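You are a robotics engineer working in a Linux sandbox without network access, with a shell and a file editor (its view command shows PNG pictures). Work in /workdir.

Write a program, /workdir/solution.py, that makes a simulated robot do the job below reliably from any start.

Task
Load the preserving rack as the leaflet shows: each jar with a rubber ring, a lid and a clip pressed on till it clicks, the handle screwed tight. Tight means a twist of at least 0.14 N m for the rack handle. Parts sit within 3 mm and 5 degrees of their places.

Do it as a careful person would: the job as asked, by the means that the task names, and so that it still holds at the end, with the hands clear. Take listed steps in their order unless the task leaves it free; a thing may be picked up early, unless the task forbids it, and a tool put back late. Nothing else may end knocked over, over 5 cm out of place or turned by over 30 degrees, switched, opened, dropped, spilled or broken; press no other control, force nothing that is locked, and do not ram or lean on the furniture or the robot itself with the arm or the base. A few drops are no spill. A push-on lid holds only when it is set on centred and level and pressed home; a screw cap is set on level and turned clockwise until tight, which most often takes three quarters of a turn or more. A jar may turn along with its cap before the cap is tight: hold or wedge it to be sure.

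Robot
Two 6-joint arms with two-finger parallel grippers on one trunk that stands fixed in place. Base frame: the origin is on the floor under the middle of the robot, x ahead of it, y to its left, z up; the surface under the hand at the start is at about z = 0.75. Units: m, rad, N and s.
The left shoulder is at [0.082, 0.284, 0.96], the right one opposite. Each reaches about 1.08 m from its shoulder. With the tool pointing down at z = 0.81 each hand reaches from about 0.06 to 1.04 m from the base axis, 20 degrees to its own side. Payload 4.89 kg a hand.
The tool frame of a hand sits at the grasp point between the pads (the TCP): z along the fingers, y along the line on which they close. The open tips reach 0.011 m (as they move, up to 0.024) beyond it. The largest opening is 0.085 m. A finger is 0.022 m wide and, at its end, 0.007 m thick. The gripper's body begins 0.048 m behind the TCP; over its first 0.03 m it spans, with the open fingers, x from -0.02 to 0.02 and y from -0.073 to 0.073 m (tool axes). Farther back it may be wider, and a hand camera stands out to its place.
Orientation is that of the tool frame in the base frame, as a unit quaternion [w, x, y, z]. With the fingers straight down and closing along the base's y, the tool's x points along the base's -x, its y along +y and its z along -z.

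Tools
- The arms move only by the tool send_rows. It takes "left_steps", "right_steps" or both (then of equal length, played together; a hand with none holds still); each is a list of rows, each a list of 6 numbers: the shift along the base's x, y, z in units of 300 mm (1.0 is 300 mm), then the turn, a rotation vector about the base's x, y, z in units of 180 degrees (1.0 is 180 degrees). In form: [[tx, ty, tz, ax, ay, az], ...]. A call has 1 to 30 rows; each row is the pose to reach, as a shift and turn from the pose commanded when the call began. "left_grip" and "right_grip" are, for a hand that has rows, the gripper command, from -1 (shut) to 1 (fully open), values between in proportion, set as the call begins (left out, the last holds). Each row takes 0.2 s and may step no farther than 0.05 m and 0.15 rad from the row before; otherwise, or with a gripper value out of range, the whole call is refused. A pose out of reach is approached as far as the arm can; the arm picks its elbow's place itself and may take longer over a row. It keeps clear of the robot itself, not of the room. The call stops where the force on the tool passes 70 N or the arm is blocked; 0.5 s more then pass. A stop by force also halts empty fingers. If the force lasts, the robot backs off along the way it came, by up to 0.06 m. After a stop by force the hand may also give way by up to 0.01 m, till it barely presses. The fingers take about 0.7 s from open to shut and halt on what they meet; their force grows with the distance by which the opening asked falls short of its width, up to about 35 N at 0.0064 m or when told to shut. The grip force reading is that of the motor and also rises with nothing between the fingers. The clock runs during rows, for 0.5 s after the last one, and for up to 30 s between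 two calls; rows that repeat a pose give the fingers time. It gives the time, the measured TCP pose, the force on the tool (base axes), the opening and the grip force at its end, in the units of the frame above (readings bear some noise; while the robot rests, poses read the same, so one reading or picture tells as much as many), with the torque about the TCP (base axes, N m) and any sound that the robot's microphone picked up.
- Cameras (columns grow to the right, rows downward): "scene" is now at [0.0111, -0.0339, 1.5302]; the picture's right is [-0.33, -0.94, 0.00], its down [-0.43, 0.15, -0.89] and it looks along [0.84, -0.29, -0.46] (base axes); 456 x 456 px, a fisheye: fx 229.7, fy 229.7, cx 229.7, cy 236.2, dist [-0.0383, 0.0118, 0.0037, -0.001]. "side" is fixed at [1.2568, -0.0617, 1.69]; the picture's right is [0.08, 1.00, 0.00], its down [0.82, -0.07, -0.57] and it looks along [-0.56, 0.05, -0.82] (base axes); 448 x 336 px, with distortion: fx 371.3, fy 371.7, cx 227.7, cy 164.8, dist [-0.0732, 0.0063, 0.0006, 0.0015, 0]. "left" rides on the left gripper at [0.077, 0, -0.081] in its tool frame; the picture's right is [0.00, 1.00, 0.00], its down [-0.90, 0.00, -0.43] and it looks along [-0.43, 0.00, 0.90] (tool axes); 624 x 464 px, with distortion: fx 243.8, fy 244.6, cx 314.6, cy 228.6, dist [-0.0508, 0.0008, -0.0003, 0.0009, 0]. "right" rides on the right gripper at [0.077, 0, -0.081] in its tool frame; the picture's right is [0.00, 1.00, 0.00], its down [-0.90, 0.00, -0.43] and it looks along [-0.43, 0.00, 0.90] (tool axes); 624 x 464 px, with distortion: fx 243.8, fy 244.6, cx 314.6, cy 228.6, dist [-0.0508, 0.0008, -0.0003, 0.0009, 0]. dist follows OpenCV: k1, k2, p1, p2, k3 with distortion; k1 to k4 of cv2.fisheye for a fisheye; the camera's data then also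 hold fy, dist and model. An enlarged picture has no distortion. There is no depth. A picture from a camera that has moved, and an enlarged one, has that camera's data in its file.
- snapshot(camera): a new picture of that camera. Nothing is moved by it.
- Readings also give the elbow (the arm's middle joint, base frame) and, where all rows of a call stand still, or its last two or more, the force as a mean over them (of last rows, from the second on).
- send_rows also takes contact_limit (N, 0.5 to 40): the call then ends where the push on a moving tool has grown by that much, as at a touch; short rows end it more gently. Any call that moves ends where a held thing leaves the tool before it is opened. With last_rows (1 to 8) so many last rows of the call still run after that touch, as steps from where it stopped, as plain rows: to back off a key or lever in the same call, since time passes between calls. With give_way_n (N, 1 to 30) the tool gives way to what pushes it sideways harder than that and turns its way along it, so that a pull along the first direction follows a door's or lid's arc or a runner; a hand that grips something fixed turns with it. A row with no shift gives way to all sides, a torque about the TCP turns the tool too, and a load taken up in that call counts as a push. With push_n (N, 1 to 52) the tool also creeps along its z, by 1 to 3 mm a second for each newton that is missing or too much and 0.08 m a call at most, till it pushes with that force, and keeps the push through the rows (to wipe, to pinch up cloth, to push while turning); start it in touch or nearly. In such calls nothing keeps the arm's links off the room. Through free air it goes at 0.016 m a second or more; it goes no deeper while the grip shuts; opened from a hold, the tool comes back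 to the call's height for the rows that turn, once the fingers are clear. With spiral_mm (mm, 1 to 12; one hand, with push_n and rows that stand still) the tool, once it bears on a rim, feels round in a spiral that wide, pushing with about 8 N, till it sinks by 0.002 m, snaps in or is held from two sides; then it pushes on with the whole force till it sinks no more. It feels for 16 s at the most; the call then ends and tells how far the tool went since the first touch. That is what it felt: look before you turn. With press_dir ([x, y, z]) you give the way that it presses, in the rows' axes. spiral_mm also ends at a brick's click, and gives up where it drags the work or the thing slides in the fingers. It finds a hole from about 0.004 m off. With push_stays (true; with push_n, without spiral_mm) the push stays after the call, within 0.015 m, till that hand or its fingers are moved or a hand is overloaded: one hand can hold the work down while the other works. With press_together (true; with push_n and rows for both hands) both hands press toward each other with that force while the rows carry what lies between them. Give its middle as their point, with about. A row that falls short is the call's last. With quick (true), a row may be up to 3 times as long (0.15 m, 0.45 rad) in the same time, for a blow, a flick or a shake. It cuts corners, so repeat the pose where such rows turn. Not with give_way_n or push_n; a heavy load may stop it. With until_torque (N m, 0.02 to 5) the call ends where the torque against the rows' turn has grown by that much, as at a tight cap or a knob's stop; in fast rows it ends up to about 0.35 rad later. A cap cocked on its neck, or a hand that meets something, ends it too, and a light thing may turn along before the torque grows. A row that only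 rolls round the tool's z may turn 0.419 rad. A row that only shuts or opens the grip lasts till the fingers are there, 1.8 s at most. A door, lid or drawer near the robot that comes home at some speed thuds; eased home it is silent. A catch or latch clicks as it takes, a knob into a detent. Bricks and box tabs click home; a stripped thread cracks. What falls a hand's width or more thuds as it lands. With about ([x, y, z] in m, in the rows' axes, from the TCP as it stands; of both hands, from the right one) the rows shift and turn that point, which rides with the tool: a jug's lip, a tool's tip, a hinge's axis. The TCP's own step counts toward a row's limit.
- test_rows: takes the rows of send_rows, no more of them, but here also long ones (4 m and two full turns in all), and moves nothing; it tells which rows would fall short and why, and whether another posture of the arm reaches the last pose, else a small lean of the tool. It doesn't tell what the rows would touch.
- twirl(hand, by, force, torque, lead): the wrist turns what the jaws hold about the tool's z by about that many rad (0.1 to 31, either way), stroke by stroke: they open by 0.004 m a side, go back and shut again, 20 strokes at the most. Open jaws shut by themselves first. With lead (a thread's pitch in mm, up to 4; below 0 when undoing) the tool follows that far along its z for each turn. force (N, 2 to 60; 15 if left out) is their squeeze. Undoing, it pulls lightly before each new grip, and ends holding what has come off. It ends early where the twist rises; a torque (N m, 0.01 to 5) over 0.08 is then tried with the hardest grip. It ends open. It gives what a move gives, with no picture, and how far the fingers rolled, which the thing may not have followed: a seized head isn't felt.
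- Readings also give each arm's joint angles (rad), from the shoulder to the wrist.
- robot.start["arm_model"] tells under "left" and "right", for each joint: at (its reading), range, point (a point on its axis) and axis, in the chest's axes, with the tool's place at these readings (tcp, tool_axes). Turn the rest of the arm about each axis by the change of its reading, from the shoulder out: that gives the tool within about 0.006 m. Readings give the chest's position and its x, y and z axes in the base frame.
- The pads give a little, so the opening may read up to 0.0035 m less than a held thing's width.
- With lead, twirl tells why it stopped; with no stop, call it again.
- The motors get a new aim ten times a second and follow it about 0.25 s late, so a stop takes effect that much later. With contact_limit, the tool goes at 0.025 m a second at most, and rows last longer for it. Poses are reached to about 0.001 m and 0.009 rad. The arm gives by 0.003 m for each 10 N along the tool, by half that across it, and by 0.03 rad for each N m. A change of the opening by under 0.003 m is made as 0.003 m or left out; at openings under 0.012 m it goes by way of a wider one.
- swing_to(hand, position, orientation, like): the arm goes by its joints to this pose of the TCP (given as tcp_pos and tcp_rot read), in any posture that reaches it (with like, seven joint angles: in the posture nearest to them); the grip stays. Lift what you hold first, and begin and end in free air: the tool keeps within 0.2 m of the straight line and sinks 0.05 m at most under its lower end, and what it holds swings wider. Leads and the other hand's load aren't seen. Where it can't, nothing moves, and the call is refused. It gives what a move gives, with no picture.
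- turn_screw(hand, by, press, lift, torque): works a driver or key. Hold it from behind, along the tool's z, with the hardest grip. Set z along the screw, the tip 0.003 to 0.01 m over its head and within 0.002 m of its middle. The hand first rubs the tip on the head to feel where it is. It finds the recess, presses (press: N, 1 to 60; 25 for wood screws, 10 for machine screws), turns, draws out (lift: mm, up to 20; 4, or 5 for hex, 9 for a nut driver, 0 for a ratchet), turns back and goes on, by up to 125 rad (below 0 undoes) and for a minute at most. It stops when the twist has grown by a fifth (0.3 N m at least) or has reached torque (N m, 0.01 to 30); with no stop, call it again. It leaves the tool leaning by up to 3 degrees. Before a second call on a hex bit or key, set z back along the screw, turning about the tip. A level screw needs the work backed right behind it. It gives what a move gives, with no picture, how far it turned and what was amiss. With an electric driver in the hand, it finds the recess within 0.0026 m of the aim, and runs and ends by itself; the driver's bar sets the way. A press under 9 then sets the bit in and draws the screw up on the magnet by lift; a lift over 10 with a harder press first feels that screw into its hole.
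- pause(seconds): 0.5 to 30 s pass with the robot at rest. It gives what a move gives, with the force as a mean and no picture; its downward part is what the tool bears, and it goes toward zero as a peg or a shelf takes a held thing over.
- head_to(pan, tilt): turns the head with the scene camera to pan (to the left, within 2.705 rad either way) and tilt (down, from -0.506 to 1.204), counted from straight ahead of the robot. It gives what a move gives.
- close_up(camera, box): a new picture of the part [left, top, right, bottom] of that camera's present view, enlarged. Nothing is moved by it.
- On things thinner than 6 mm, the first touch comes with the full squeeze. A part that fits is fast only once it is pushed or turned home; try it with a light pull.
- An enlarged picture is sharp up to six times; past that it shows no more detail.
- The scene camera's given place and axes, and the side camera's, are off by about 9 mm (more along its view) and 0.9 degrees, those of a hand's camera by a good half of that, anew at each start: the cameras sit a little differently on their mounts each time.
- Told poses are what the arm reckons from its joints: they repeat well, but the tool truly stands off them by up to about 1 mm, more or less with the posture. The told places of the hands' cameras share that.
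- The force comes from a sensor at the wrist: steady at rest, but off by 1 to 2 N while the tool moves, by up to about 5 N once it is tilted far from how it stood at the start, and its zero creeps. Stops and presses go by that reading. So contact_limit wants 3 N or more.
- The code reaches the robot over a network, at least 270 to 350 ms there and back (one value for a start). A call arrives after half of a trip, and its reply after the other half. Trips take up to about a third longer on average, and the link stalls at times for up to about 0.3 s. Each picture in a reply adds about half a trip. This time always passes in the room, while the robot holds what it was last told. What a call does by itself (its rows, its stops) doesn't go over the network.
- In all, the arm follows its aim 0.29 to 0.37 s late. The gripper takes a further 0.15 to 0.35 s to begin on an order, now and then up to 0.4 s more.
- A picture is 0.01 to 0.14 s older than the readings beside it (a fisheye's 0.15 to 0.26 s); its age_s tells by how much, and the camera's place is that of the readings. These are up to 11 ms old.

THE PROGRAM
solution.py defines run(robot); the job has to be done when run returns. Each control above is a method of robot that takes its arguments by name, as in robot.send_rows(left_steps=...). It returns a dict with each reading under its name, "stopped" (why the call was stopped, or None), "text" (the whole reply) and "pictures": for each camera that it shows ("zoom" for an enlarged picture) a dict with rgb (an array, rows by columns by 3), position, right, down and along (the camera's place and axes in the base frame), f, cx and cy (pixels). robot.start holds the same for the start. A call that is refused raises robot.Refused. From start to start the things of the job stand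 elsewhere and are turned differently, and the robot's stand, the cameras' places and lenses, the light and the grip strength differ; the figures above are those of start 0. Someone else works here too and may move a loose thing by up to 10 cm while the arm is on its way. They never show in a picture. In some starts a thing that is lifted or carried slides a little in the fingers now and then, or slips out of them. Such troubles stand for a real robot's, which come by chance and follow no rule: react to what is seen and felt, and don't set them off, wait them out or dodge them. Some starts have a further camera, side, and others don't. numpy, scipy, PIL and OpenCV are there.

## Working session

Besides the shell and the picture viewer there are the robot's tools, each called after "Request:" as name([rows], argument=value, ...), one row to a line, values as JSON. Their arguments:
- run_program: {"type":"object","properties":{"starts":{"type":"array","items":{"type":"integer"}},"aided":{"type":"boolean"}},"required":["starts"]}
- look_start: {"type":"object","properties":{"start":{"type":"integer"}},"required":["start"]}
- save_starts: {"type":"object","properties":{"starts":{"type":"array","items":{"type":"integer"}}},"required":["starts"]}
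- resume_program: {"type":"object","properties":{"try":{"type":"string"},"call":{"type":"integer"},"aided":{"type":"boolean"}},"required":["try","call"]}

Start 0 reads:
time: 0.0
left_tcp_pos: [0.6022, 0.3711, 1.0666]
left_tcp_rot: [-0.001, -0.001, 1.0, 0.0]
left_wrist_force: [0.0, 0.0, 0.0]
left_wrist_torque: [0.0, 0.0, 0.0]
left_gripper_width: 0.0851
left_grip_force: 0.1
left_joint angles: [-0.159, 0.101, 0.0, 1.66, 1.759, 1.571, -0.157]
left_elbow: [0.1041, 0.42, 1.3829]
right_tcp_pos: [0.5499, -0.1072, 1.0519]
right_tcp_rot: [0.0, 0.0, 1.0, 0.0]
right_wrist_force: [0.0, 0.0, 0.0]
right_wrist_torque: [0.0, 0.0, 0.0]
right_gripper_width: 0.0851
right_grip_force: 0.1
right_joint angles: [0.335, 0.195, 0.0, 1.588, 1.785, 1.571, 0.335]
right_elbow: [0.135, -0.386, 1.3768]
chest position: [0.0, 0.0001, 0.96]
chest axes: [[1.0, -0.0002, 0.0], [0.0002, 1.0, 0.0], [0.0, 0.0, 1.0]]
head pan, tilt: [-0.337, 0.475]
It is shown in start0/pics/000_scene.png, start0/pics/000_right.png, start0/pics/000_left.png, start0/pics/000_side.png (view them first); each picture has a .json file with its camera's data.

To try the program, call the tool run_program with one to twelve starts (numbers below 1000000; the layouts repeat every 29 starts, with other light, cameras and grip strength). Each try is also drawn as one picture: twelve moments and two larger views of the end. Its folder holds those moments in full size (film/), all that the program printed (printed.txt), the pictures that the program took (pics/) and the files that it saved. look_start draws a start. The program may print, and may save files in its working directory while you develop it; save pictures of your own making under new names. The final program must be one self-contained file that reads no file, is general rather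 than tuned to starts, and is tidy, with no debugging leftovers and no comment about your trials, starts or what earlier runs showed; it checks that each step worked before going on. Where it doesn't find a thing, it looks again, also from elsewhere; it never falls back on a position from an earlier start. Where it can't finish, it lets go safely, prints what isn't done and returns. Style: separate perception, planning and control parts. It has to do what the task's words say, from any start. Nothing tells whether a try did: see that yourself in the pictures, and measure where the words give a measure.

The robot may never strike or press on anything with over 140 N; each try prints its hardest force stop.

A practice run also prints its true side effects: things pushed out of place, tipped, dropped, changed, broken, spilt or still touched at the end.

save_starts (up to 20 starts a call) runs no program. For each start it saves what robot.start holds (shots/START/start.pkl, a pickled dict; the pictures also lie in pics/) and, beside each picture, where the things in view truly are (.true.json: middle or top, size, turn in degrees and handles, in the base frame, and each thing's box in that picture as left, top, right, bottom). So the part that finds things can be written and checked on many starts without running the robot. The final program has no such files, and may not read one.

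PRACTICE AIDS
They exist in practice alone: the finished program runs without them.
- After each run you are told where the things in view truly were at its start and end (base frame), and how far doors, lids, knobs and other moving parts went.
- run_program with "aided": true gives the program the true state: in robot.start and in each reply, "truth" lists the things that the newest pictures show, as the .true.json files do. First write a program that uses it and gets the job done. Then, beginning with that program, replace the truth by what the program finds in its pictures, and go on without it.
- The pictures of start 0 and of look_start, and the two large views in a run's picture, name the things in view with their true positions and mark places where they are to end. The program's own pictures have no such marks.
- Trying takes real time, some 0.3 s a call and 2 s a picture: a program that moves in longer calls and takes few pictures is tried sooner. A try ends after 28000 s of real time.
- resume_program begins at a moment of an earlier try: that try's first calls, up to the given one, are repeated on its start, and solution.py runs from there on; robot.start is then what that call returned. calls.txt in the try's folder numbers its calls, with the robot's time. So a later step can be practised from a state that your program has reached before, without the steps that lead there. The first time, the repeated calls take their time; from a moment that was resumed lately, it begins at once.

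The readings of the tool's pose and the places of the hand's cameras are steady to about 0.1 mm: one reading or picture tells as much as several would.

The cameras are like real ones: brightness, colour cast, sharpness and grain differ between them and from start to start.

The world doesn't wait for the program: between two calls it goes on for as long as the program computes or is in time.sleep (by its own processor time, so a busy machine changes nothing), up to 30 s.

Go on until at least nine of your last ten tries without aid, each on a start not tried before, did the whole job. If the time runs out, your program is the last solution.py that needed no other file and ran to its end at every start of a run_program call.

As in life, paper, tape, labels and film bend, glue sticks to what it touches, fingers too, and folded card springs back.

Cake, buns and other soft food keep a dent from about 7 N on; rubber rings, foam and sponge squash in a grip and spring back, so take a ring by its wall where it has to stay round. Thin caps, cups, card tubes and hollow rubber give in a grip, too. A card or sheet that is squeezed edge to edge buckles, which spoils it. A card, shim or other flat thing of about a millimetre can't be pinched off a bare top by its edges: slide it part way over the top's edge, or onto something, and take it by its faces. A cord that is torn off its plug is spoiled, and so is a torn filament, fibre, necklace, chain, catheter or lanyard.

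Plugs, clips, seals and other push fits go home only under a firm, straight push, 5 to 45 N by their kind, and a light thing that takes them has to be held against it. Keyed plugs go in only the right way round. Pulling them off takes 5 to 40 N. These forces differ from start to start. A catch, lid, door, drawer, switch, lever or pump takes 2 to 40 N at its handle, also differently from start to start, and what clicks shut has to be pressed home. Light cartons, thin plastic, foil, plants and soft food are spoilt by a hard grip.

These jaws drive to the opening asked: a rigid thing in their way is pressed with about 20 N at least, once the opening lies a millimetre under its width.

```bash
cd /workdir; ls -laR . | head -50; for f in start0/pics/*.json; do echo $f; cat $f; echo; done; nproc; free -g; python3 -c "import numpy, scipy, cv2, PIL; print(numpy.__version__, scipy.__version__, cv2.__version__, PIL.__version__)"; python3 --version; pip list 2>/dev/null
```

```text
.:
total 16
drwxr-xr-x  4 agent agent 4096 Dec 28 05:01 .
drwxr-xr-x 22 root  root  4096 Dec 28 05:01 ..
drwxr-xr-x  2 agent agent 4096 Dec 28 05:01 pics
drwxr-xr-x  3 agent agent 4096 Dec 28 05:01 start0

./pics:
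total 8
drwxr-xr-x 2 agent agent 4096 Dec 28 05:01 .
drwxr-xr-x 4 agent agent 4096 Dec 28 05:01 ..

./start0:
total 12
drwxr-xr-x 3 agent agent 4096 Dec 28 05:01 .
drwxr-xr-x 4 agent agent 4096 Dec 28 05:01 ..
drwxr-xr-x 2 agent agent 4096 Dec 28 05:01 pics

./start0/pics:
total 1428
drwxr-xr-x 2 agent agent   4096 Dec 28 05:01 .
drwxr-xr-x 3 agent agent   4096 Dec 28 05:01 ..
-rw-r--r-- 1 agent agent    275 Jan  1  1970 000_left.json
-rw-r--r-- 1 agent agent 401687 Jan  1  1970 000_left.png
-rw-r--r-- 1 agent agent    272 Jan  1  1970 000_right.json
-rw-r--r-- 1 agent agent 450831 Jan  1  1970 000_right.png
-rw-r--r-- 1 agent agent    272 Jan  1  1970 000_scene.json
-rw-r--r-- 1 agent agent 306428 Jan  1  1970 000_scene.png
-rw-r--r-- 1 agent agent    273 Jan  1  1970 000_side.json
-rw-r--r-- 1 agent agent 267250 Jan  1  1970 000_side.png
start0/pics/000_left.json
{"position": [0.5257, 0.3711, 1.1481], "right": [-0.0007, 1.0, -0.0014], "down": [0.9025, 0.0012, 0.4306], "along": [0.4306, -0.001, -0.9025], "f": 243.8, "cx": 314.6, "cy": 228.6, "fy": 244.6, "dist": [-0.0508, 0.0008, -0.0003, 0.0009, 0], "model": "radial", "age_s": 0.053}
start0/pics/000_right.json
{"position": [0.4726, -0.1074, 1.1332], "right": [0.0011, 1.0, -0.0], "down": [0.9018, -0.0009, 0.432], "along": [0.432, -0.0005, -0.9018], "f": 243.8, "cx": 314.6, "cy": 228.6, "fy": 244.6, "dist": [-0.0508, 0.0008, -0.0003, 0.0009, 0], "model": "radial", "age_s": 0.045}
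start0/pics/000_scene.json
{"position": [0.0111, -0.0339, 1.5302], "right": [-0.33, -0.944, 0.0], "down": [-0.4318, 0.151, -0.8892], "along": [0.8394, -0.2935, -0.4574], "f": 229.7, "cx": 229.7, "cy": 236.2, "fy": 229.7, "dist": [-0.0383, 0.0118, 0.0037, -0.001], "model": "fisheye", "age_s": 0.241}
start0/pics/000_side.json
{"position": [1.2568, -0.0617, 1.69], "right": [0.0808, 0.9967, 0.0], "down": [0.8213, -0.0665, -0.5666], "along": [-0.5648, 0.0458, -0.824], "f": 371.3, "cx": 227.7, "cy": 164.8, "fy": 371.7, "dist": [-0.0732, 0.0063, 0.0006, 0.0015, 0], "model": "radial", "age_s": 0.087}
2
               total        used        free      shared  buff/cache   available
Mem:               3           0           3           0           0           3
Swap:              0           0           0
2.3.5 1.16.1 4.12.0 12.3.0
Python 3.13.15
```

View /workdir/start0/pics/000_scene.png

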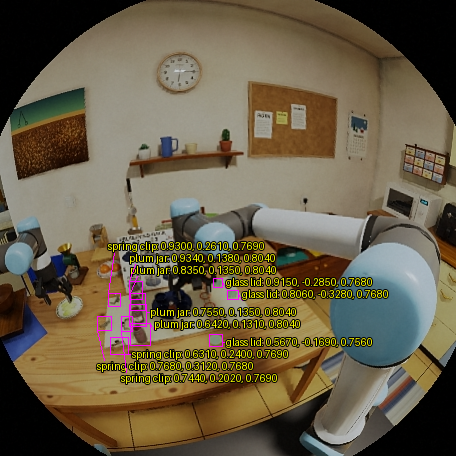

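View /workdir/start0/pics/000_right.png

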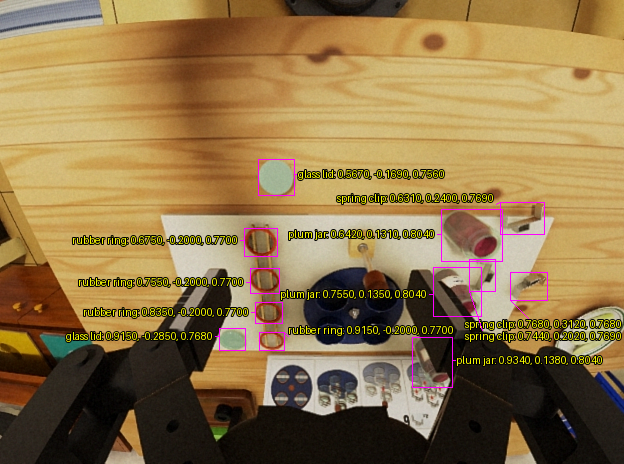

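View /workdir/start0/pics/000_left.png

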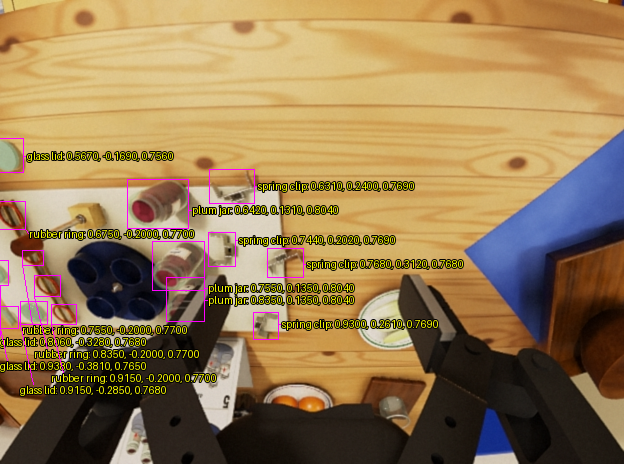

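View /workdir/start0/pics/000_side.png

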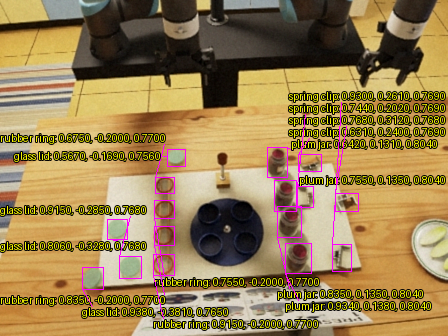

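Request:
save_starts(starts=[0,1,2,3,4,5,6,7,8,9,10,11,12,13,14])

```text
shots/0: start.pkl, pics/000_scene.true.json, pics/000_right.true.json, pics/000_left.true.json, pics/000_side.true.json
shots/1: start.pkl, pics/000_scene.true.json, pics/000_right.true.json, pics/000_left.true.json, pics/000_side.true.json
shots/2: start.pkl, pics/000_scene.true.json, pics/000_right.true.json, pics/000_left.true.json, pics/000_side.true.json
shots/3: start.pkl, pics/000_scene.true.json, pics/000_right.true.json, pics/000_left.true.json, pics/000_side.true.json
shots/4: start.pkl, pics/000_scene.true.json, pics/000_right.true.json, pics/000_left.true.json, pics/000_side.true.json
shots/5: start.pkl, pics/000_scene.true.json, pics/000_right.true.json, pics/000_left.true.json, pics/000_side.true.json
shots/6: start.pkl, pics/000_scene.true.json, pics/000_right.true.json, pics/000_left.true.json, pics/000_side.true.json
shots/7: start.pkl, pics/000_scene.true.json, pics/000_right.true.json, pics/000_left.true.json, pics/000_side.true.json
shots/8: start.pkl, pics/000_scene.true.json, pics/000_right.true.json, pics/000_left.true.json, pics/000_side.true.json
shots/9: start.pkl, pics/000_scene.true.json, pics/000_right.true.json, pics/000_left.true.json, pics/000_side.true.json
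shots/10: start.pkl, pics/000_scene.true.json, pics/000_right.true.json, pics/000_left.true.json, pics/000_side.true.json
shots/11: start.pkl, pics/000_scene.true.json, pics/000_right.true.json, pics/000_left.true.json, pics/000_side.true.json
shots/12: start.pkl, pics/000_scene.true.json, pics/000_right.true.json, pics/000_left.true.json, pics/000_side.true.json
shots/13: start.pkl, pics/000_scene.true.json, pics/000_right.true.json, pics/000_left.true.json, pics/000_side.true.json
shots/14: start.pkl, pics/000_scene.true.json, pics/000_right.true.json, pics/000_left.true.json, pics/000_side.true.json
```

Request:
save_starts(starts=[15,16,17,18,19,20,21,22,23,24,25,26,27,28])

```text
shots/15: start.pkl, pics/000_scene.true.json, pics/000_right.true.json, pics/000_left.true.json, pics/000_side.true.json
shots/16: start.pkl, pics/000_scene.true.json, pics/000_right.true.json, pics/000_left.true.json, pics/000_side.true.json
shots/17: start.pkl, pics/000_scene.true.json, pics/000_right.true.json, pics/000_left.true.json, pics/000_side.true.json
shots/18: start.pkl, pics/000_scene.true.json, pics/000_right.true.json, pics/000_left.true.json, pics/000_side.true.json
shots/19: start.pkl, pics/000_scene.true.json, pics/000_right.true.json, pics/000_left.true.json, pics/000_side.true.json
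shots/20: start.pkl, pics/000_scene.true.json, pics/000_right.true.json, pics/000_left.true.json, pics/000_side.true.json
shots/21: start.pkl, pics/000_scene.true.json, pics/000_right.true.json, pics/000_left.true.json, pics/000_side.true.json
shots/22: start.pkl, pics/000_scene.true.json, pics/000_right.true.json, pics/000_left.true.json, pics/000_side.true.json
shots/23: start.pkl, pics/000_scene.true.json, pics/000_right.true.json, pics/000_left.true.json, pics/000_side.true.json
shots/24: start.pkl, pics/000_scene.true.json, pics/000_right.true.json, pics/000_left.true.json, pics/000_side.true.json
shots/25: start.pkl, pics/000_scene.true.json, pics/000_right.true.json, pics/000_left.true.json, pics/000_side.true.json
shots/26: start.pkl, pics/000_scene.true.json, pics/000_right.true.json, pics/000_left.true.json, pics/000_side.true.json
shots/27: start.pkl, pics/000_scene.true.json, pics/000_right.true.json, pics/000_left.true.json, pics/000_side.true.json
shots/28: start.pkl, pics/000_scene.true.json, pics/000_right.true.json, pics/000_left.true.json, pics/000_side.true.json
```

```bash
cd /workdir; ls -R shots/0; cat shots/0/pics/000_side.true.json; echo; python3 -c "
import pickle
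d=pickle.load(open('shots/0/start.pkl','rb'))
for k,v in d.items():
    if k=='pictures':
        for c,p in v.items():
            print(c,{a:(b if a!='rgb' else b.shape) for a,b in p.items()})
    else: print(k,':',v)
"
```

```text
shots/0:
pics
start.pkl

shots/0/pics:
000_left.json
000_left.png
000_left.true.json
000_right.json
000_right.png
000_right.true.json
000_scene.json
000_scene.png
000_scene.true.json
000_side.json
000_side.png
000_side.true.json
{"time_s": 0.0, "things": [{"name": "plum jar", "centre": [0.642, 0.131, 0.804], "size": [0.054, 0.053, 0.084], "yaw": 134.0, "tilt": 0, "foot_top_z": [0.762, 0.846], "box": [267, 147, 287, 177]}, {"name": "rubber ring", "centre": [0.675, -0.2, 0.77], "size": [0.054, 0.054, 0.003], "yaw": -90.0, "tilt": 0, "foot_top_z": [0.769, 0.772], "box": [155, 177, 174, 193]}, {"name": "glass lid", "centre": [0.567, -0.169, 0.756], "size": [0.054, 0.054, 0.013], "yaw": -153.0, "tilt": 0, "foot_top_z": [0.75, 0.763], "box": [167, 149, 185, 166]}, {"name": "plum jar", "centre": [0.755, 0.135, 0.804], "size": [0.054, 0.053, 0.084], "yaw": -90.0, "tilt": 0, "foot_top_z": [0.762, 0.846], "box": [274, 180, 296, 211]}, {"name": "rubber ring", "centre": [0.755, -0.2, 0.77], "size": [0.054, 0.054, 0.003], "yaw": -90.0, "tilt": 0, "foot_top_z": [0.769, 0.772], "box": [154, 200, 174, 218]}, {"name": "glass lid", "centre": [0.806, -0.328, 0.768], "size": [0.054, 0.054, 0.013], "yaw": -172.0, "tilt": 0, "foot_top_z": [0.762, 0.775], "box": [107, 219, 127, 239]}, {"name": "plum jar", "centre": [0.835, 0.135, 0.804], "size": [0.054, 0.053, 0.084], "yaw": -90.0, "tilt": 0, "foot_top_z": [0.762, 0.846], "box": [277, 206, 301, 237]}, {"name": "rubber ring", "centre": [0.835, -0.2, 0.77], "size": [0.054, 0.054, 0.003], "yaw": -90.0, "tilt": 0, "foot_top_z":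 [0.769, 0.772], "box": [154, 226, 174, 245]}, {"name": "glass lid", "centre": [0.938, -0.381, 0.765], "size": [0.054, 0.054, 0.013], "yaw": 76.0, "tilt": 20, "foot_top_z": [0.748, 0.782], "box": [82, 267, 103, 289]}, {"name": "plum jar", "centre": [0.934, 0.138, 0.804], "size": [0.054, 0.053, 0.084], "yaw": -76.0, "tilt": 0, "foot_top_z": [0.762, 0.846], "box": [285, 243, 311, 273]}, {"name": "rubber ring", "centre": [0.915, -0.2, 0.77], "size": [0.054, 0.054, 0.003], "yaw": -90.0, "tilt": 0, "foot_top_z": [0.769, 0.772], "box": [153, 254, 174, 275]}, {"name": "glass lid", "centre": [0.915, -0.285, 0.768], "size": [0.054, 0.054, 0.013], "yaw": -90.0, "tilt": 0, "foot_top_z": [0.762, 0.775], "box": [119, 256, 141, 278]}, {"name": "spring clip", "centre": [0.631, 0.24, 0.769], "size": [0.064, 0.014, 0.041], "yaw": 107.0, "tilt": 90, "foot_top_z": [0.762, 0.776], "box": [298, 154, 321, 171]}, {"name": "spring clip", "centre": [0.768, 0.312, 0.768], "size": [0.064, 0.014, 0.041], "yaw": -70.0, "tilt": 76, "foot_top_z": [0.75, 0.785], "box": [335, 193, 358, 211]}, {"name": "spring clip", "centre": [0.744, 0.202, 0.769], "size": [0.064, 0.014, 0.041], "yaw": 175.0, "tilt": 90, "foot_top_z": [0.762, 0.776], "box": [297, 186, 313, 207]}, {"name": "spring clip", "centre": [0.93, 0.261, 0.769], "size": [0.064, 0.014, 0.041], "yaw": -22.0, "tilt": 90, "foot_top_z": [0.762, 0.776], "box": [332, 244, 351, 271]}]}
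stopped : None
text : time: 0.0
left_tcp_pos: [0.6022, 0.3711, 1.0666]
left_tcp_rot: [-0.001, -0.001, 1.0, 0.0]
left_wrist_force: [0.0, 0.0, 0.0]
left_wrist_torque: [0.0, 0.0, 0.0]
left_gripper_width: 0.0851
left_grip_force: 0.1
left_joint angles: [-0.159, 0.101, 0.0, 1.66, 1.759, 1.571, -0.157]
left_elbow: [0.1041, 0.42, 1.3829]
right_tcp_pos: [0.5499, -0.1072, 1.0519]
right_tcp_rot: [0.0, 0.0, 1.0, 0.0]
right_wrist_force: [0.0, 0.0, 0.0]
right_wrist_torque: [0.0, 0.0, 0.0]
right_gripper_width: 0.0851
right_grip_force: 0.1
right_joint angles: [0.335, 0.195, 0.0, 1.588, 1.785, 1.571, 0.335]
right_elbow: [0.135, -0.386, 1.3768]
chest position: [0.0, 0.0001, 0.96]
chest axes: [[1.0, -0.0002, 0.0], [0.0002, 1.0, 0.0], [0.0, 0.0, 1.0]]
head pan, tilt: [-0.337, 0.475]
time : 0.0
left_tcp_pos : [0.6022, 0.3711, 1.0666]
left_tcp_rot : [-0.001, -0.001, 1.0, 0.0]
left_wrist_force : [0.0, 0.0, 0.0]
left_wrist_torque : [0.0, 0.0, 0.0]
left_gripper_width : 0.0851
left_grip_force : 0.1
left_joint angles : [-0.159, 0.101, 0.0, 1.66, 1.759, 1.571, -0.157]
left_elbow : [0.1041, 0.42, 1.3829]
right_tcp_pos : [0.5499, -0.1072, 1.0519]
right_tcp_rot : [0.0, 0.0, 1.0, 0.0]
right_wrist_force : [0.0, 0.0, 0.0]
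right_wrist_torque : [0.0, 0.0, 0.0]
right_gripper_width : 0.0851
right_grip_force : 0.1
right_joint angles : [0.335, 0.195, 0.0, 1.588, 1.785, 1.571, 0.335]
right_elbow : [0.135, -0.386, 1.3768]
chest position : [0.0, 0.0001, 0.96]
chest axes : [[1.0, -0.0002, 0.0], [0.0002, 1.0, 0.0], [0.0, 0.0, 1.0]]
head pan, tilt : [-0.337, 0.475]
scene {'position': array([ 0.0111, -0.0339,  1.5302]), 'right': array([-0.33 , -0.944,  0.   ]), 'down': array([-0.4318,  0.151 , -0.8892]), 'along': array([ 0.8394, -0.2935, -0.4574]), 'f': 229.7, 'cx': 229.7, 'cy': 236.2, 'fy': 229.7, 'dist': array([-0.0383,  0.0118,  0.0037, -0.001 ]), 'model': 'fisheye', 'age_s': 0.241, 'rgb': (456, 456, 3)}
right {'position': array([ 0.4726, -0.1074,  1.1332]), 'right': array([ 0.0011,  1.    , -0.    ]), 'down': array([ 9.018e-01, -9.000e-04,  4.320e-01]), 'along': array([ 4.320e-01, -5.000e-04, -9.018e-01]), 'f': 243.8, 'cx': 314.6, 'cy': 228.6, 'fy': 244.6, 'dist': array([-0.0508,  0.0008, -0.0003,  0.0009,  0.    ]), 'model': 'radial', 'age_s': 0.045, 'rgb': (464, 624, 3)}
left {'position': array([0.5257, 0.3711, 1.1481]), 'right': array([-7.0e-04,  1.0e+00, -1.4e-03]), 'down': array([0.9025, 0.0012, 0.4306]), 'along': array([ 0.4306, -0.001 , -0.9025]), 'f': 243.8, 'cx': 314.6, 'cy': 228.6, 'fy': 244.6, 'dist': array([-0.0508,  0.0008, -0.0003,  0.0009,  0.    ]), 'model': 'radial', 'age_s': 0.053, 'rgb': (464, 624, 3)}
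side {'position': array([ 1.2568, -0.0617,  1.69  ]), 'right': array([0.0808, 0.9967, 0.    ]), 'down': array([ 0.8213, -0.0665, -0.5666]), 'along': array([-0.5648,  0.0458, -0.824 ]), 'f': 371.3, 'cx': 227.7, 'cy': 164.8, 'fy': 371.7, 'dist': array([-0.0732,  0.0063,  0.0006,  0.0015,  0.    ]), 'model': 'radial', 'age_s': 0.087, 'rgb': (336, 448, 3)}
arm_model : {'left': {'at': [-0.15882, 0.10158, 0.0, 1.65963, 1.75982, 1.57062, -0.1576], 'range': [[-2.96706, 2.96706], [-1.65806, 1.95477], [0.0, 0.0], [0.03491, 2.86234], [-1.15192, 4.76475], [-2.96706, 2.96706], [-3.05433, 3.05433]], 'point': [[0.06, 0.42, 0.0], [0.0818, 0.2837, 0.0], [0.0818, 0.2837, 0.0], [0.1037, 0.4199, 0.4228], [0.4838, 0.4808, 0.3486], [0.5038, 0.3554, 0.3486], [0.6024, 0.3712, 0.2484]], 'axis': [[0.0, 0.0, -1.0], [-0.1582, 0.9874, 0.0], [0.0, 0.0, 0.0], [-0.1582, 0.9874, 0.0], [0.1582, -0.9874, 0.0], [0.9874, 0.1582, -0.0015], [0.0014, 0.0003, 1.0]], 'slides': [False, False, False, False, False, False, False], 'tcp': [0.6022, 0.3711, 0.1064], 'tool_axes': [[-1.0, -0.0012, 0.0014], [-0.0012, 1.0, -0.0003], [-0.0014, -0.0003, -1.0]]}, 'right': {'at': [0.3351, 0.19513, 0.0, 1.58895, 1.78495, 1.57027, 0.3358], 'range': [[-2.96706, 2.96706], [-1.65806, 1.95477], [0.0, 0.0], [0.03491, 2.86234], [-1.15192, 4.76475], [-2.96706, 2.96706], [-3.05433, 3.05433]], 'point': [[0.06, -0.42, 0.0], [0.0146, -0.2897, 0.0], [0.0146, -0.2897, 0.0], [0.1355, -0.3863, 0.4169], [0.4973, -0.2603, 0.3339], [0.4556, -0.1404, 0.3339], [0.55, -0.1074, 0.234]], 'axis': [[0.0, 0.0, 1.0], [-0.3289, 0.9444, 0.0], [0.0, 0.0, 0.0], [-0.3289, 0.9444, 0.0], [0.3289, -0.9444, 0.0], [-0.9444, -0.3289, -0.0008], [0.0005, 0.0008, -1.0]], 'slides': [False, False, False, False, False, False, False], 'tcp': [0.5501, -0.1073, 0.092], 'tool_axes':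 [[-1.0, 0.0007, -0.0005], [0.0007, 1.0, 0.0008], [0.0005, 0.0008, -1.0]]}}
```

```bash
cd /workdir; cat > /tmp/list.py <<'E'
import json,glob,pickle
for s in range(29):
    th={}
    for f in glob.glob(f'shots/{s}/pics/*.true.json'):
        for t in json.load(open(f))['things']:
            th[(t['name'],tuple(t['centre']))]=t
    d=pickle.load(open(f'shots/{s}/start.pkl','rb'))
    print('---',s,list(d['pictures']),d['left_tcp_pos'],d['right_tcp_pos'],d['chest position'])
    for k in sorted(th):
        t=th[k]; print('   ',t['name'],t['centre'],t['size'],t['yaw'],t['tilt'],t['foot_top_z'],{a:b for a,b in t.items() if a not in('name','centre','size','yaw','tilt','foot_top_z','box')})
E
python3 /tmp/list.py | head -220
```

```text
--- 0 ['scene', 'right', 'left', 'side'] [0.6022, 0.3711, 1.0666] [0.5499, -0.1072, 1.0519] [0.0, 0.0001, 0.96]
    glass lid [0.567, -0.169, 0.756] [0.054, 0.054, 0.013] -153.0 0 [0.75, 0.763] {}
    glass lid [0.806, -0.328, 0.768] [0.054, 0.054, 0.013] -172.0 0 [0.762, 0.775] {}
    glass lid [0.915, -0.285, 0.768] [0.054, 0.054, 0.013] -90.0 0 [0.762, 0.775] {}
    glass lid [0.938, -0.381, 0.765] [0.054, 0.054, 0.013] 76.0 20 [0.748, 0.782] {}
    plum jar [0.642, 0.131, 0.804] [0.054, 0.053, 0.084] 134.0 0 [0.762, 0.846] {}
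    plum jar [0.755, 0.135, 0.804] [0.054, 0.053, 0.084] -90.0 0 [0.762, 0.846] {}
    plum jar [0.835, 0.135, 0.804] [0.054, 0.053, 0.084] -90.0 0 [0.762, 0.846] {}
    plum jar [0.934, 0.138, 0.804] [0.054, 0.053, 0.084] -76.0 0 [0.762, 0.846] {}
    rubber ring [0.675, -0.2, 0.77] [0.054, 0.054, 0.003] -90.0 0 [0.769, 0.772] {}
    rubber ring [0.755, -0.2, 0.77] [0.054, 0.054, 0.003] -90.0 0 [0.769, 0.772] {}
    rubber ring [0.835, -0.2, 0.77] [0.054, 0.054, 0.003] -90.0 0 [0.769, 0.772] {}
    rubber ring [0.915, -0.2, 0.77] [0.054, 0.054, 0.003] -90.0 0 [0.769, 0.772] {}
    spring clip [0.631, 0.24, 0.769] [0.064, 0.014, 0.041] 107.0 90 [0.762, 0.776] {}
    spring clip [0.744, 0.202, 0.769] [0.064, 0.014, 0.041] 175.0 90 [0.762, 0.776] {}
    spring clip [0.768, 0.312, 0.768] [0.064, 0.014, 0.041] -70.0 76 [0.75, 0.785] {}
    spring clip [0.93, 0.261, 0.769] [0.064, 0.014, 0.041] -22.0 90 [0.762, 0.776] {}
--- 1 ['scene', 'right', 'left', 'side'] [0.5576, 0.3336, 1.0178] [0.6586, -0.1944, 1.0439] [0.0002, 0.0001, 0.96]
    glass lid [0.669, -0.388, 0.768] [0.054, 0.054, 0.013] 47.0 0 [0.762, 0.775] {}
    glass lid [0.835, -0.335, 0.768] [0.054, 0.054, 0.013] -90.0 0 [0.762, 0.775] {}
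    glass lid [0.855, -0.405, 0.768] [0.054, 0.054, 0.013] 90.0 0 [0.762, 0.775] {}
    glass lid [0.925, -0.394, 0.768] [0.054, 0.054, 0.013] -97.0 0 [0.762, 0.775] {}
    plum jar [0.566, 0.205, 0.776] [0.054, 0.053, 0.084] 90.0 90 [0.739, 0.814] {}
    plum jar [0.755, 0.085, 0.804] [0.054, 0.053, 0.084] -90.0 0 [0.762, 0.846] {}
    plum jar [0.835, 0.085, 0.804] [0.054, 0.053, 0.084] -90.0 0 [0.762, 0.846] {}
    plum jar [0.915, 0.085, 0.804] [0.054, 0.053, 0.084] -90.0 0 [0.762, 0.846] {}
    rubber ring [0.675, -0.25, 0.77] [0.054, 0.054, 0.003] -90.0 0 [0.769, 0.772] {}
    rubber ring [0.755, -0.25, 0.77] [0.054, 0.054, 0.003] -90.0 0 [0.769, 0.772] {}
    rubber ring [0.835, -0.25, 0.77] [0.054, 0.054, 0.003] -90.0 0 [0.769, 0.772] {}
    rubber ring [0.915, -0.25, 0.77] [0.054, 0.054, 0.003] -90.0 0 [0.769, 0.772] {}
    spring clip [0.617, -0.007, 0.764] [0.064, 0.014, 0.041] -143.0 91 [0.749, 0.779] {}
    spring clip [0.85, 0.221, 0.769] [0.064, 0.014, 0.041] -154.0 90 [0.762, 0.776] {}
    spring clip [0.932, 0.209, 0.769] [0.064, 0.014, 0.041] 78.0 90 [0.762, 0.776] {}
    spring clip [0.939, 0.145, 0.769] [0.064, 0.014, 0.041] 14.0 90 [0.762, 0.776] {}
--- 2 ['scene', 'right', 'left', 'side'] [0.5469, 0.2433, 1.0624] [0.6445, -0.3472, 1.0814] [-0.0001, -0.0001, 0.9599]
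    glass lid [0.536, -0.154, 0.756] [0.054, 0.054, 0.013] -9.0 0 [0.75, 0.763] {}
    glass lid [0.755, -0.385, 0.768] [0.054, 0.054, 0.013] -90.0 0 [0.762, 0.775] {}
    glass lid [0.794, -0.465, 0.768] [0.054, 0.054, 0.013] 102.0 0 [0.762, 0.775] {}
    glass lid [0.95, -0.414, 0.768] [0.054, 0.054, 0.013] 173.0 0 [0.762, 0.775] {}
    plum jar [0.674, -0.215, 0.804] [0.054, 0.053, 0.084] -178.0 0 [0.762, 0.846] {}
    plum jar [0.753, 0.085, 0.804] [0.054, 0.053, 0.084] 18.0 0 [0.762, 0.846] {}
    plum jar [0.835, 0.035, 0.804] [0.054, 0.053, 0.084] -90.0 0 [0.762, 0.846] {}
    plum jar [0.915, 0.035, 0.804] [0.054, 0.053, 0.084] -90.0 0 [0.762, 0.846] {}
    rubber ring [0.675, -0.3, 0.77] [0.054, 0.054, 0.003] -90.0 0 [0.769, 0.772] {}
    rubber ring [0.755, -0.3, 0.77] [0.054, 0.054, 0.003] -90.0 0 [0.769, 0.772] {}
    rubber ring [0.835, -0.3, 0.77] [0.054, 0.054, 0.003] -90.0 0 [0.769, 0.772] {}
    rubber ring [0.915, -0.3, 0.77] [0.054, 0.054, 0.003] -90.0 0 [0.769, 0.772] {}
    spring clip [0.616, -0.019, 0.765] [0.064, 0.014, 0.041] 74.0 74 [0.75, 0.78] {}
    spring clip [0.797, 0.209, 0.767] [0.064, 0.014, 0.041] 106.0 77 [0.75, 0.785] {}
    spring clip [0.883, 0.215, 0.767] [0.064, 0.014, 0.041] 160.0 117 [0.746, 0.789] {}
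    spring clip [0.921, 0.117, 0.769] [0.064, 0.014, 0.041] -33.0 90 [0.762, 0.776] {}
--- 3 ['scene', 'right', 'left', 'side'] [0.5361, 0.3308, 1.069] [0.5279, -0.1886, 1.0506] [-0.0, 0.0, 0.9602]
    glass lid [0.636, -0.354, 0.768] [0.054, 0.054, 0.013] 156.0 0 [0.762, 0.775] {}
    glass lid [0.75, -0.365, 0.768] [0.054, 0.054, 0.013] 82.0 0 [0.762, 0.775] {}
    glass lid [0.868, -0.351, 0.768] [0.054, 0.054, 0.013] -4.0 0 [0.762, 0.775] {}
    glass lid [0.953, -0.425, 0.764] [0.054, 0.054, 0.013] -115.0 17 [0.747, 0.781] {}
    plum jar [0.579, 0.038, 0.792] [0.054, 0.053, 0.084] -101.0 0 [0.75, 0.834] {}
    plum jar [0.755, 0.085, 0.804] [0.054, 0.053, 0.084] -90.0 0 [0.762, 0.846] {}
    plum jar [0.835, 0.085, 0.804] [0.054, 0.053, 0.084] -90.0 0 [0.762, 0.846] {}
    plum jar [0.932, 0.13, 0.804] [0.054, 0.053, 0.084] -56.0 0 [0.762, 0.846] {}
    rubber ring [0.675, -0.25, 0.77] [0.054, 0.054, 0.003] -90.0 0 [0.769, 0.772] {}
    rubber ring [0.755, -0.25, 0.77] [0.054, 0.054, 0.003] -90.0 0 [0.769, 0.772] {}
    rubber ring [0.835, -0.25, 0.77] [0.054, 0.054, 0.003] -90.0 0 [0.769, 0.772] {}
    rubber ring [0.915, -0.25, 0.77] [0.054, 0.054, 0.003] -90.0 0 [0.769, 0.772] {}
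    spring clip [0.663, -0.14, 0.769] [0.064, 0.014, 0.041] -152.0 90 [0.762, 0.776] {}
    spring clip [0.737, 0.209, 0.769] [0.064, 0.014, 0.041] -169.0 90 [0.762, 0.776] {}
    spring clip [0.827, 0.234, 0.769] [0.064, 0.014, 0.041] -67.0 90 [0.762, 0.776] {}
    spring clip [0.948, 0.242, 0.769] [0.064, 0.014, 0.041] -177.0 90 [0.762, 0.776] {}
--- 4 ['scene', 'right', 'left', 'side'] [0.6053, 0.2698, 1.0256] [0.612, -0.1806, 0.9985] [-0.0001, 0.0002, 0.96]
    glass lid [0.737, -0.168, 0.768] [0.054, 0.054, 0.013] 75.0 0 [0.762, 0.775] {}
    glass lid [0.805, -0.335, 0.768] [0.054, 0.054, 0.013] -90.0 0 [0.762, 0.775] {}
    glass lid [0.853, -0.426, 0.767] [0.054, 0.054, 0.013] 25.0 23 [0.746, 0.787] {}
    glass lid [1.005, -0.353, 0.768] [0.054, 0.054, 0.013] 115.0 0 [0.762, 0.775] {}
    plum jar [0.616, 0.051, 0.777] [0.054, 0.053, 0.084] -90.0 90 [0.741, 0.814] {}
    plum jar [0.805, 0.085, 0.804] [0.054, 0.053, 0.084] -90.0 0 [0.762, 0.846] {}
    plum jar [0.892, 0.108, 0.804] [0.054, 0.053, 0.084] 96.0 0 [0.762, 0.846] {}
    plum jar [0.965, 0.085, 0.804] [0.054, 0.053, 0.084] -90.0 0 [0.762, 0.846] {}
    rubber ring [0.725, -0.25, 0.77] [0.054, 0.054, 0.003] -90.0 0 [0.769, 0.772] {}
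    rubber ring [0.805, -0.25, 0.77] [0.054, 0.054, 0.003] -90.0 0 [0.769, 0.772] {}
    rubber ring [0.885, -0.25, 0.77] [0.054, 0.054, 0.003] -90.0 0 [0.769, 0.772] {}
    rubber ring [0.965, -0.25, 0.77] [0.054, 0.054, 0.003] -90.0 0 [0.769, 0.772] {}
    spring clip [0.686, 0.239, 0.769] [0.064, 0.014, 0.041] 167.0 90 [0.762, 0.776] {}
    spring clip [0.865, 0.262, 0.766] [0.064, 0.014, 0.041] 147.0 91 [0.749, 0.782] {}
    spring clip [0.885, 0.165, 0.782] [0.064, 0.014, 0.041] 0.0 0 [0.762, 0.803] {}
    spring clip [0.946, 0.213, 0.769] [0.064, 0.014, 0.041] 57.0 90 [0.762, 0.776] {}
--- 5 ['scene', 'right', 'left', 'side'] [0.5711, 0.3888, 1.0195] [0.6559, -0.1973, 1.0325] [0.0, 0.0, 0.9599]
    glass lid [0.636, -0.169, 0.756] [0.054, 0.054, 0.013] 122.0 0 [0.75, 0.763] {}
    glass lid [0.794, -0.384, 0.764] [0.054, 0.054, 0.013] -142.0 18 [0.746, 0.782] {}
    glass lid [0.841, -0.277, 0.768] [0.054, 0.054, 0.013] -113.0 0 [0.762, 0.775] {}
    glass lid [0.942, -0.374, 0.767] [0.054, 0.054, 0.013] 151.0 25 [0.746, 0.789] {}
    plum jar [0.648, -0.002, 0.792] [0.054, 0.053, 0.084] -21.0 0 [0.75, 0.834] {}
    plum jar [0.805, 0.135, 0.804] [0.054, 0.053, 0.084] -90.0 0 [0.762, 0.846] {}
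    plum jar [0.885, 0.135, 0.804] [0.054, 0.053, 0.084] -90.0 0 [0.762, 0.846] {}
    plum jar [0.978, 0.164, 0.804] [0.054, 0.053, 0.084] 79.0 0 [0.762, 0.846] {}
    rubber ring [0.725, -0.2, 0.77] [0.054, 0.054, 0.003] -90.0 0 [0.769, 0.772] {}
    rubber ring [0.805, -0.2, 0.77] [0.054, 0.054, 0.003] -90.0 0 [0.769, 0.772] {}
    rubber ring [0.885, -0.2, 0.77] [0.054, 0.054, 0.003] -90.0 0 [0.769, 0.772] {}
    rubber ring [0.965, -0.2, 0.77] [0.054, 0.054, 0.003] -90.0 0 [0.769, 0.772] {}
    spring clip [0.748, 0.301, 0.769] [0.064, 0.014, 0.041] 104.0 90 [0.762, 0.776] {}
    spring clip [0.805, 0.215, 0.782] [0.064, 0.014, 0.041] 0.0 0 [0.762, 0.803] {}
    spring clip [0.846, 0.279, 0.769] [0.064, 0.014, 0.041] -111.0 90 [0.762, 0.776] {}
    spring clip [0.938, 0.29, 0.769] [0.064, 0.014, 0.041] -113.0 90 [0.762, 0.776] {}
--- 6 ['scene', 'right', 'left', 'side'] [0.5178, 0.2146, 1.0323] [0.6625, -0.2819, 1.0394] [-0.0001, 0.0001, 0.96]
    glass lid [0.73, -0.508, 0.768] [0.054, 0.054, 0.013] 167.0 0 [0.762, 0.775] {}
    glass lid [0.755, -0.435, 0.768] [0.054, 0.054, 0.013] -90.0 0 [0.762, 0.775] {}
    glass lid [0.835, -0.435, 0.768] [0.054, 0.054, 0.013] -90.0 0 [0.762, 0.775] {}
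    glass lid [0.886, -0.512, 0.768] [0.054, 0.054, 0.013] 34.0 0 [0.762, 0.775] {}
    plum jar [0.587, -0.103, 0.792] [0.054, 0.053, 0.084] -24.0 0 [0.75, 0.834] {}
    plum jar [0.755, -0.015, 0.804] [0.054, 0.053, 0.084] -90.0 0 [0.762, 0.846] {}
    plum jar [0.86, -0.003, 0.804] [0.054, 0.053, 0.084] -25.0 0 [0.762, 0.846] {}
    plum jar [0.943, 0.007, 0.804] [0.054, 0.053, 0.084] 175.0 0 [0.762, 0.846] {}
    rubber ring [0.675, -0.35, 0.77] [0.054, 0.054, 0.003] -90.0 0 [0.769, 0.772] {}
    rubber ring [0.755, -0.35, 0.77] [0.054, 0.054, 0.003] -90.0 0 [0.769, 0.772] {}
    rubber ring [0.835, -0.35, 0.77] [0.054, 0.054, 0.003] -90.0 0 [0.769, 0.772] {}
    rubber ring [0.915, -0.35, 0.77] [0.054, 0.054, 0.003] -90.0 0 [0.769, 0.772] {}
    spring clip [0.619, 0.099, 0.766] [0.064, 0.014, 0.041] 133.0 79 [0.75, 0.783] {}
    spring clip [0.804, 0.081, 0.769] [0.064, 0.014, 0.041] -129.0 90 [0.762, 0.776] {}
    spring clip [0.845, 0.14, 0.769] [0.064, 0.014, 0.041] 166.0 90 [0.762, 0.776] {}
    spring clip [0.904, 0.158, 0.768] [0.064, 0.014, 0.041] -96.0 76 [0.75, 0.785] {}
--- 7 ['scene', 'right', 'left', 'side'] [0.6183, 0.2401, 1.0898] [0.5857, -0.3181, 1.067] [0.0, 0.0001, 0.96]
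    glass lid [0.554, -0.179, 0.756] [0.054, 0.054, 0.013] -60.0 0 [0.75, 0.763] {}
    glass lid [0.788, -0.523, 0.768] [0.054, 0.054, 0.013] -85.0 26 [0.749, 0.786] {}
    glass lid [0.808, -0.436, 0.768] [0.054, 0.054, 0.013] -96.0 0 [0.762, 0.775] {}
    glass lid [0.913, -0.517, 0.768] [0.054, 0.054, 0.013] -93.0 0 [0.762, 0.775] {}
    plum jar [0.555, -0.036, 0.777] [0.054, 0.053, 0.084] 96.0 90 [0.747, 0.807] {}
    plum jar [0.755, -0.015, 0.804] [0.054, 0.053, 0.084] -90.0 0 [0.762, 0.846] {}
    plum jar [0.836, 0.012, 0.804] [0.054, 0.053, 0.084] -52.0 0 [0.762, 0.846] {}
    plum jar [0.927, 0.011, 0.804] [0.054, 0.053, 0.084] -57.0 0 [0.762, 0.846] {}
    rubber ring [0.675, -0.35, 0.77] [0.054, 0.054, 0.003] -90.0 0 [0.769, 0.772] {}
    rubber ring [0.755, -0.35, 0.77] [0.054, 0.054, 0.003] -90.0 0 [0.769, 0.772] {}
    rubber ring [0.835, -0.35, 0.77] [0.054, 0.054, 0.003] -90.0 0 [0.769, 0.772] {}
    rubber ring [0.915, -0.35, 0.77] [0.054, 0.054, 0.003] -90.0 0 [0.769, 0.772] {}
    spring clip [0.636, -0.09, 0.769] [0.064, 0.014, 0.041] 123.0 90 [0.762, 0.776] {}
    spring clip [0.753, 0.133, 0.769] [0.064, 0.014, 0.041] 172.0 90 [0.762, 0.776] {}
    spring clip [0.852, 0.111, 0.769] [0.064, 0.014, 0.041] 3.0 90 [0.762, 0.776] {}
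    spring clip [0.954, 0.129, 0.769] [0.064, 0.014, 0.041] -37.0 90 [0.762, 0.776] {}
--- 8 ['scene', 'right', 'left', 'side'] [0.5007, 0.2522, 1.0668] [0.5407, -0.1458, 1.1051] [-0.0, 0.0001, 0.96]
    glass lid [0.677, -0.429, 0.768] [0.054, 0.054, 0.013] 79.0 0 [0.762, 0.775] {}
    glass lid [0.76, -0.447, 0.768] [0.054, 0.054, 0.013] 109.0 0 [0.762, 0.775] {}
    glass lid [0.847, -0.422, 0.768] [0.054, 0.054, 0.013] -171.0 0 [0.762, 0.775] {}
    glass lid [0.954, -0.447, 0.768] [0.054, 0.054, 0.013] -92.0 0 [0.762, 0.775] {}
    plum jar [0.549, 0.138, 0.777] [0.054, 0.053, 0.084] 83.0 90 [0.75, 0.804] {}
    plum jar [0.755, 0.035, 0.804] [0.054, 0.053, 0.084] -90.0 0 [0.762, 0.846] {}
    plum jar [0.835, 0.035, 0.804] [0.054, 0.053, 0.084] -90.0 0 [0.762, 0.846] {}
    plum jar [0.915, 0.035, 0.804] [0.054, 0.053, 0.084] -90.0 0 [0.762, 0.846] {}
    rubber ring [0.675, -0.3, 0.77] [0.054, 0.054, 0.003] -90.0 0 [0.769, 0.772] {}
    rubber ring [0.755, -0.3, 0.77] [0.054, 0.054, 0.003] -90.0 0 [0.769, 0.772] {}
    rubber ring [0.835, -0.3, 0.77] [0.054, 0.054, 0.003] -90.0 0 [0.769, 0.772] {}
    rubber ring [0.915, -0.3, 0.77] [0.054, 0.054, 0.003] -90.0 0 [0.769, 0.772] {}
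    spring clip [0.579, 0.049, 0.757] [0.064, 0.014, 0.041] -42.0 90 [0.75, 0.764] {}
    spring clip [0.748, 0.185, 0.769] [0.064, 0.014, 0.041] -12.0 90 [0.762, 0.776] {}
    spring clip [0.855, 0.199, 0.769] [0.064, 0.014, 0.041] -85.0 90 [0.762, 0.776] {}
    spring clip [0.961, 0.118, 0.768] [0.064, 0.014, 0.041] -25.0 76 [0.75, 0.786] {}
--- 9 ['scene', 'right', 'left', 'side'] [0.6921, 0.2087, 1.0174] [0.5894, -0.326, 1.0842] [-0.0, 0.0, 0.96]
    glass lid [0.726, -0.524, 0.767] [0.054, 0.054, 0.013] 111.0 25 [0.747, 0.788] {}
    glass lid [0.755, -0.435, 0.768] [0.054, 0.054, 0.013] -90.0 0 [0.762, 0.775] {}
    glass lid [0.832, -0.513, 0.768] [0.054, 0.054, 0.013] -94.0 0 [0.762, 0.775] {}
    glass lid [0.926, -0.533, 0.765] [0.054, 0.054, 0.013] 180.0 18 [0.75, 0.779] {}
    plum jar [0.546, -0.238, 0.777] [0.054, 0.053, 0.084] 81.0 90 [0.741, 0.813] {}
    plum jar [0.755, -0.015, 0.804] [0.054, 0.053, 0.084] -90.0 0 [0.762, 0.846] {}
    plum jar [0.835, -0.015, 0.804] [0.054, 0.053, 0.084] -90.0 0 [0.762, 0.846] {}
    plum jar [0.935, -0.006, 0.804] [0.054, 0.053, 0.084] 20.0 0 [0.762, 0.846] {}
    rubber ring [0.675, -0.35, 0.77] [0.054, 0.054, 0.003] -90.0 0 [0.769, 0.772] {}
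    rubber ring [0.755, -0.35, 0.77] [0.054, 0.054, 0.003] -90.0 0 [0.769, 0.772] {}
    rubber ring [0.835, -0.35, 0.77] [0.054, 0.054, 0.003] -90.0 0 [0.769, 0.772] {}
    rubber ring [0.915, -0.35, 0.77] [0.054, 0.054, 0.003] -90.0 0 [0.769, 0.772] {}
    spring clip [0.646, -0.085, 0.769] [0.064, 0.014, 0.041] 161.0 90 [0.762, 0.776] {}
    spring clip [0.758, 0.156, 0.769] [0.064, 0.014, 0.041] 171.0 90 [0.762, 0.776] {}
    spring clip [0.864, 0.133, 0.769] [0.064, 0.014, 0.041] 175.0 90 [0.762, 0.776] {}
    spring clip [0.957, 0.123, 0.769] [0.064, 0.014, 0.041] -133.0 90 [0.762, 0.776] {}
--- 10 ['scene', 'right', 'left', 'side'] [0.5573, 0.3336, 1.0867] [0.542, -0.1432, 1.0057] [-0.0, 0.0, 0.9602]
    glass lid [0.552, -0.19, 0.756] [0.054, 0.054, 0.013] -121.0 0 [0.75, 0.763] {}
    glass lid [0.751, -0.43, 0.765] [0.054, 0.054, 0.013] -170.0 20 [0.748, 0.782] {}
    glass lid [0.799, -0.345, 0.768] [0.054, 0.054, 0.013] -11.0 0 [0.762, 0.775] {}
    glass lid [0.938, -0.33, 0.768] [0.054, 0.054, 0.013] 20.0 0 [0.762, 0.775] {}
    plum jar [0.583, -0.095, 0.792] [0.054, 0.053, 0.084] 28.0 0 [0.75, 0.834] {}
    plum jar [0.755, 0.085, 0.804] [0.054, 0.053, 0.084] -90.0 0 [0.762, 0.846] {}
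    plum jar [0.835, 0.085, 0.804] [0.054, 0.053, 0.084] -90.0 0 [0.762, 0.846] {}
    plum jar [0.915, 0.085, 0.804] [0.054, 0.053, 0.084] -90.0 0 [0.762, 0.846] {}
    rubber ring [0.675, -0.25, 0.77] [0.054, 0.054, 0.003] -90.0 0 [0.769, 0.772] {}
    rubber ring [0.755, -0.25, 0.77] [0.054, 0.054, 0.003] -90.0 0 [0.769, 0.772] {}
    rubber ring [0.835, -0.25, 0.77] [0.054, 0.054, 0.003] -90.0 0 [0.769, 0.772] {}
    rubber ring [0.915, -0.25, 0.77] [0.054, 0.054, 0.003] -90.0 0 [0.769, 0.772] {}
    spring clip [0.645, 0.168, 0.769] [0.064, 0.014, 0.041] -103.0 90 [0.762, 0.776] {}
    spring clip [0.758, 0.26, 0.769] [0.064, 0.014, 0.041] -8.0 90 [0.762, 0.776] {}
    spring clip [0.893, 0.161, 0.769] [0.064, 0.014, 0.041] 171.0 90 [0.762, 0.776] {}
    spring clip [0.965, 0.238, 0.767] [0.064, 0.014, 0.041] 22.0 91 [0.749, 0.784] {}
--- 11 ['scene', 'right', 'left', 'side'] [0.6254, 0.2562, 1.0332] [0.6226, -0.2867, 1.0122] [-0.0, 0.0, 0.9601]
    glass lid [0.682, -0.332, 0.768] [0.054, 0.054, 0.013] -128.0 0 [0.762, 0.775] {}
    glass lid [0.79, -0.429, 0.765] [0.054, 0.054, 0.013] -49.0 21 [0.746, 0.785] {}
    glass lid [0.927, -0.429, 0.766] [0.054, 0.054, 0.013] -86.0 20 [0.749, 0.782] {}
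    glass lid [0.944, -0.348, 0.768] [0.054, 0.054, 0.013] -55.0 0 [0.762, 0.775] {}
    plum jar [0.627, -0.125, 0.792] [0.054, 0.053, 0.084] -170.0 0 [0.75, 0.834] {}
    plum jar [0.805, 0.085, 0.804] [0.054, 0.053, 0.084] -90.0 0 [0.762, 0.846] {}
    plum jar [0.885, 0.085, 0.804] [0.054, 0.053, 0.084] -90.0 0 [0.762, 0.846] {}
    plum jar [0.964, 0.132, 0.804] [0.054, 0.053, 0.084] 75.0 0 [0.762, 0.846] {}
    rubber ring [0.725, -0.25, 0.77] [0.054, 0.054, 0.003] -90.0 0 [0.769, 0.772] {}
    rubber ring [0.805, -0.25, 0.77] [0.054, 0.054, 0.003] -90.0 0 [0.769, 0.772] {}
    rubber ring [0.885, -0.25, 0.77] [0.054, 0.054, 0.003] -90.0 0 [0.769, 0.772] {}
    rubber ring [0.965, -0.25, 0.77] [0.054, 0.054, 0.003] -90.0 0 [0.769, 0.772] {}
    spring clip [0.671, -0.037, 0.765] [0.064, 0.014, 0.041] -89.0 117 [0.75, 0.781] {}
    spring clip [0.797, 0.201, 0.769] [0.064, 0.014, 0.041] -131.0 90 [0.762, 0.776] {}
    spring clip [0.862, 0.192, 0.769] [0.064, 0.014, 0.041] 105.0 90 [0.762, 0.776] {}
    spring clip [1.015, 0.251, 0.768] [0.064, 0.014, 0.041] 6.0 91 [0.749, 0.786] {}
--- 12 ['scene', 'right', 'left', 'side'] [0.509, 0.2356, 1.1045] [0.5322, -0.1743, 1.1047] [0.0001, 0.0, 0.9602]
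    glass lid [0.535, -0.323, 0.756] [0.054, 0.054, 0.013] -153.0 0 [0.75, 0.763] {}
    glass lid [0.755, -0.335, 0.768] [0.054, 0.054, 0.013] -90.0 0 [0.762, 0.775] {}
    glass lid [0.847, -0.43, 0.765] [0.054, 0.054, 0.013] 18.0 20 [0.747, 0.783] {}
    glass lid [0.961, -0.408, 0.765] [0.054, 0.054, 0.013] 160.0 19 [0.749, 0.781] {}
    plum jar [0.591, 0.076, 0.792] [0.054, 0.053, 0.084] -176.0 0 [0.75, 0.834] {}
    plum jar [0.755, 0.085, 0.804] [0.054, 0.053, 0.084] -90.0 0 [0.762, 0.846] {}
    plum jar [0.848, 0.07, 0.804] [0.054, 0.053, 0.084] -107.0 0 [0.762, 0.846] {}
    plum jar [0.931, 0.085, 0.804] [0.054, 0.053, 0.084] -14.0 0 [0.762, 0.846] {}
    rubber ring [0.675, -0.25, 0.77] [0.054, 0.054, 0.003] -90.0 0 [0.769, 0.772] {}
    rubber ring [0.755, -0.25, 0.77] [0.054, 0.054, 0.003] -90.0 0 [0.769, 0.772] {}
    rubber ring [0.835, -0.25, 0.77] [0.054, 0.054, 0.003] -90.0 0 [0.769, 0.772] {}
    rubber ring [0.915, -0.25, 0.77] [0.054, 0.054, 0.003] -90.0 0 [0.769, 0.772] {}
    spring clip [0.705, 0.205, 0.769] [0.064, 0.014, 0.041] -19.0 90 [0.762, 0.776] {}
    spring clip [0.844, 0.199, 0.769] [0.064, 0.014, 0.041] -174.0 90 [0.762, 0.776] {}
    spring clip [0.875, 0.256, 0.769] [0.064, 0.014, 0.041] -44.0 90 [0.762, 0.776] {}Traceback (most recent call last):
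  File "/tmp/list.py", line 10, in <module>
    t=th[k]; print('   ',t['name'],t['centre'],t['size'],t['yaw'],t['tilt'],t['foot_top_z'],{a:b for a,b in t.items() if a not in('name','centre','size','yaw','tilt','foot_top_z','box')})
             ~~~~~^^^^^^^^^^^^^^^^^^^^^^^^^^^^^^^^^^^^^^^^^^^^^^^^^^^^^^^^^^^^^^^^^^^^^^^^^^^^^^^^^^^^^^^^^^^^^^^^^^^^^^^^^^^^^^^^^^^^^^^^^^^^^^^^^^^^^^^^^^^^^^^^^^^^^^^^^^^^^^^^^^^^^^^^^
BrokenPipeError: [Errno 32] Broken pipe
```

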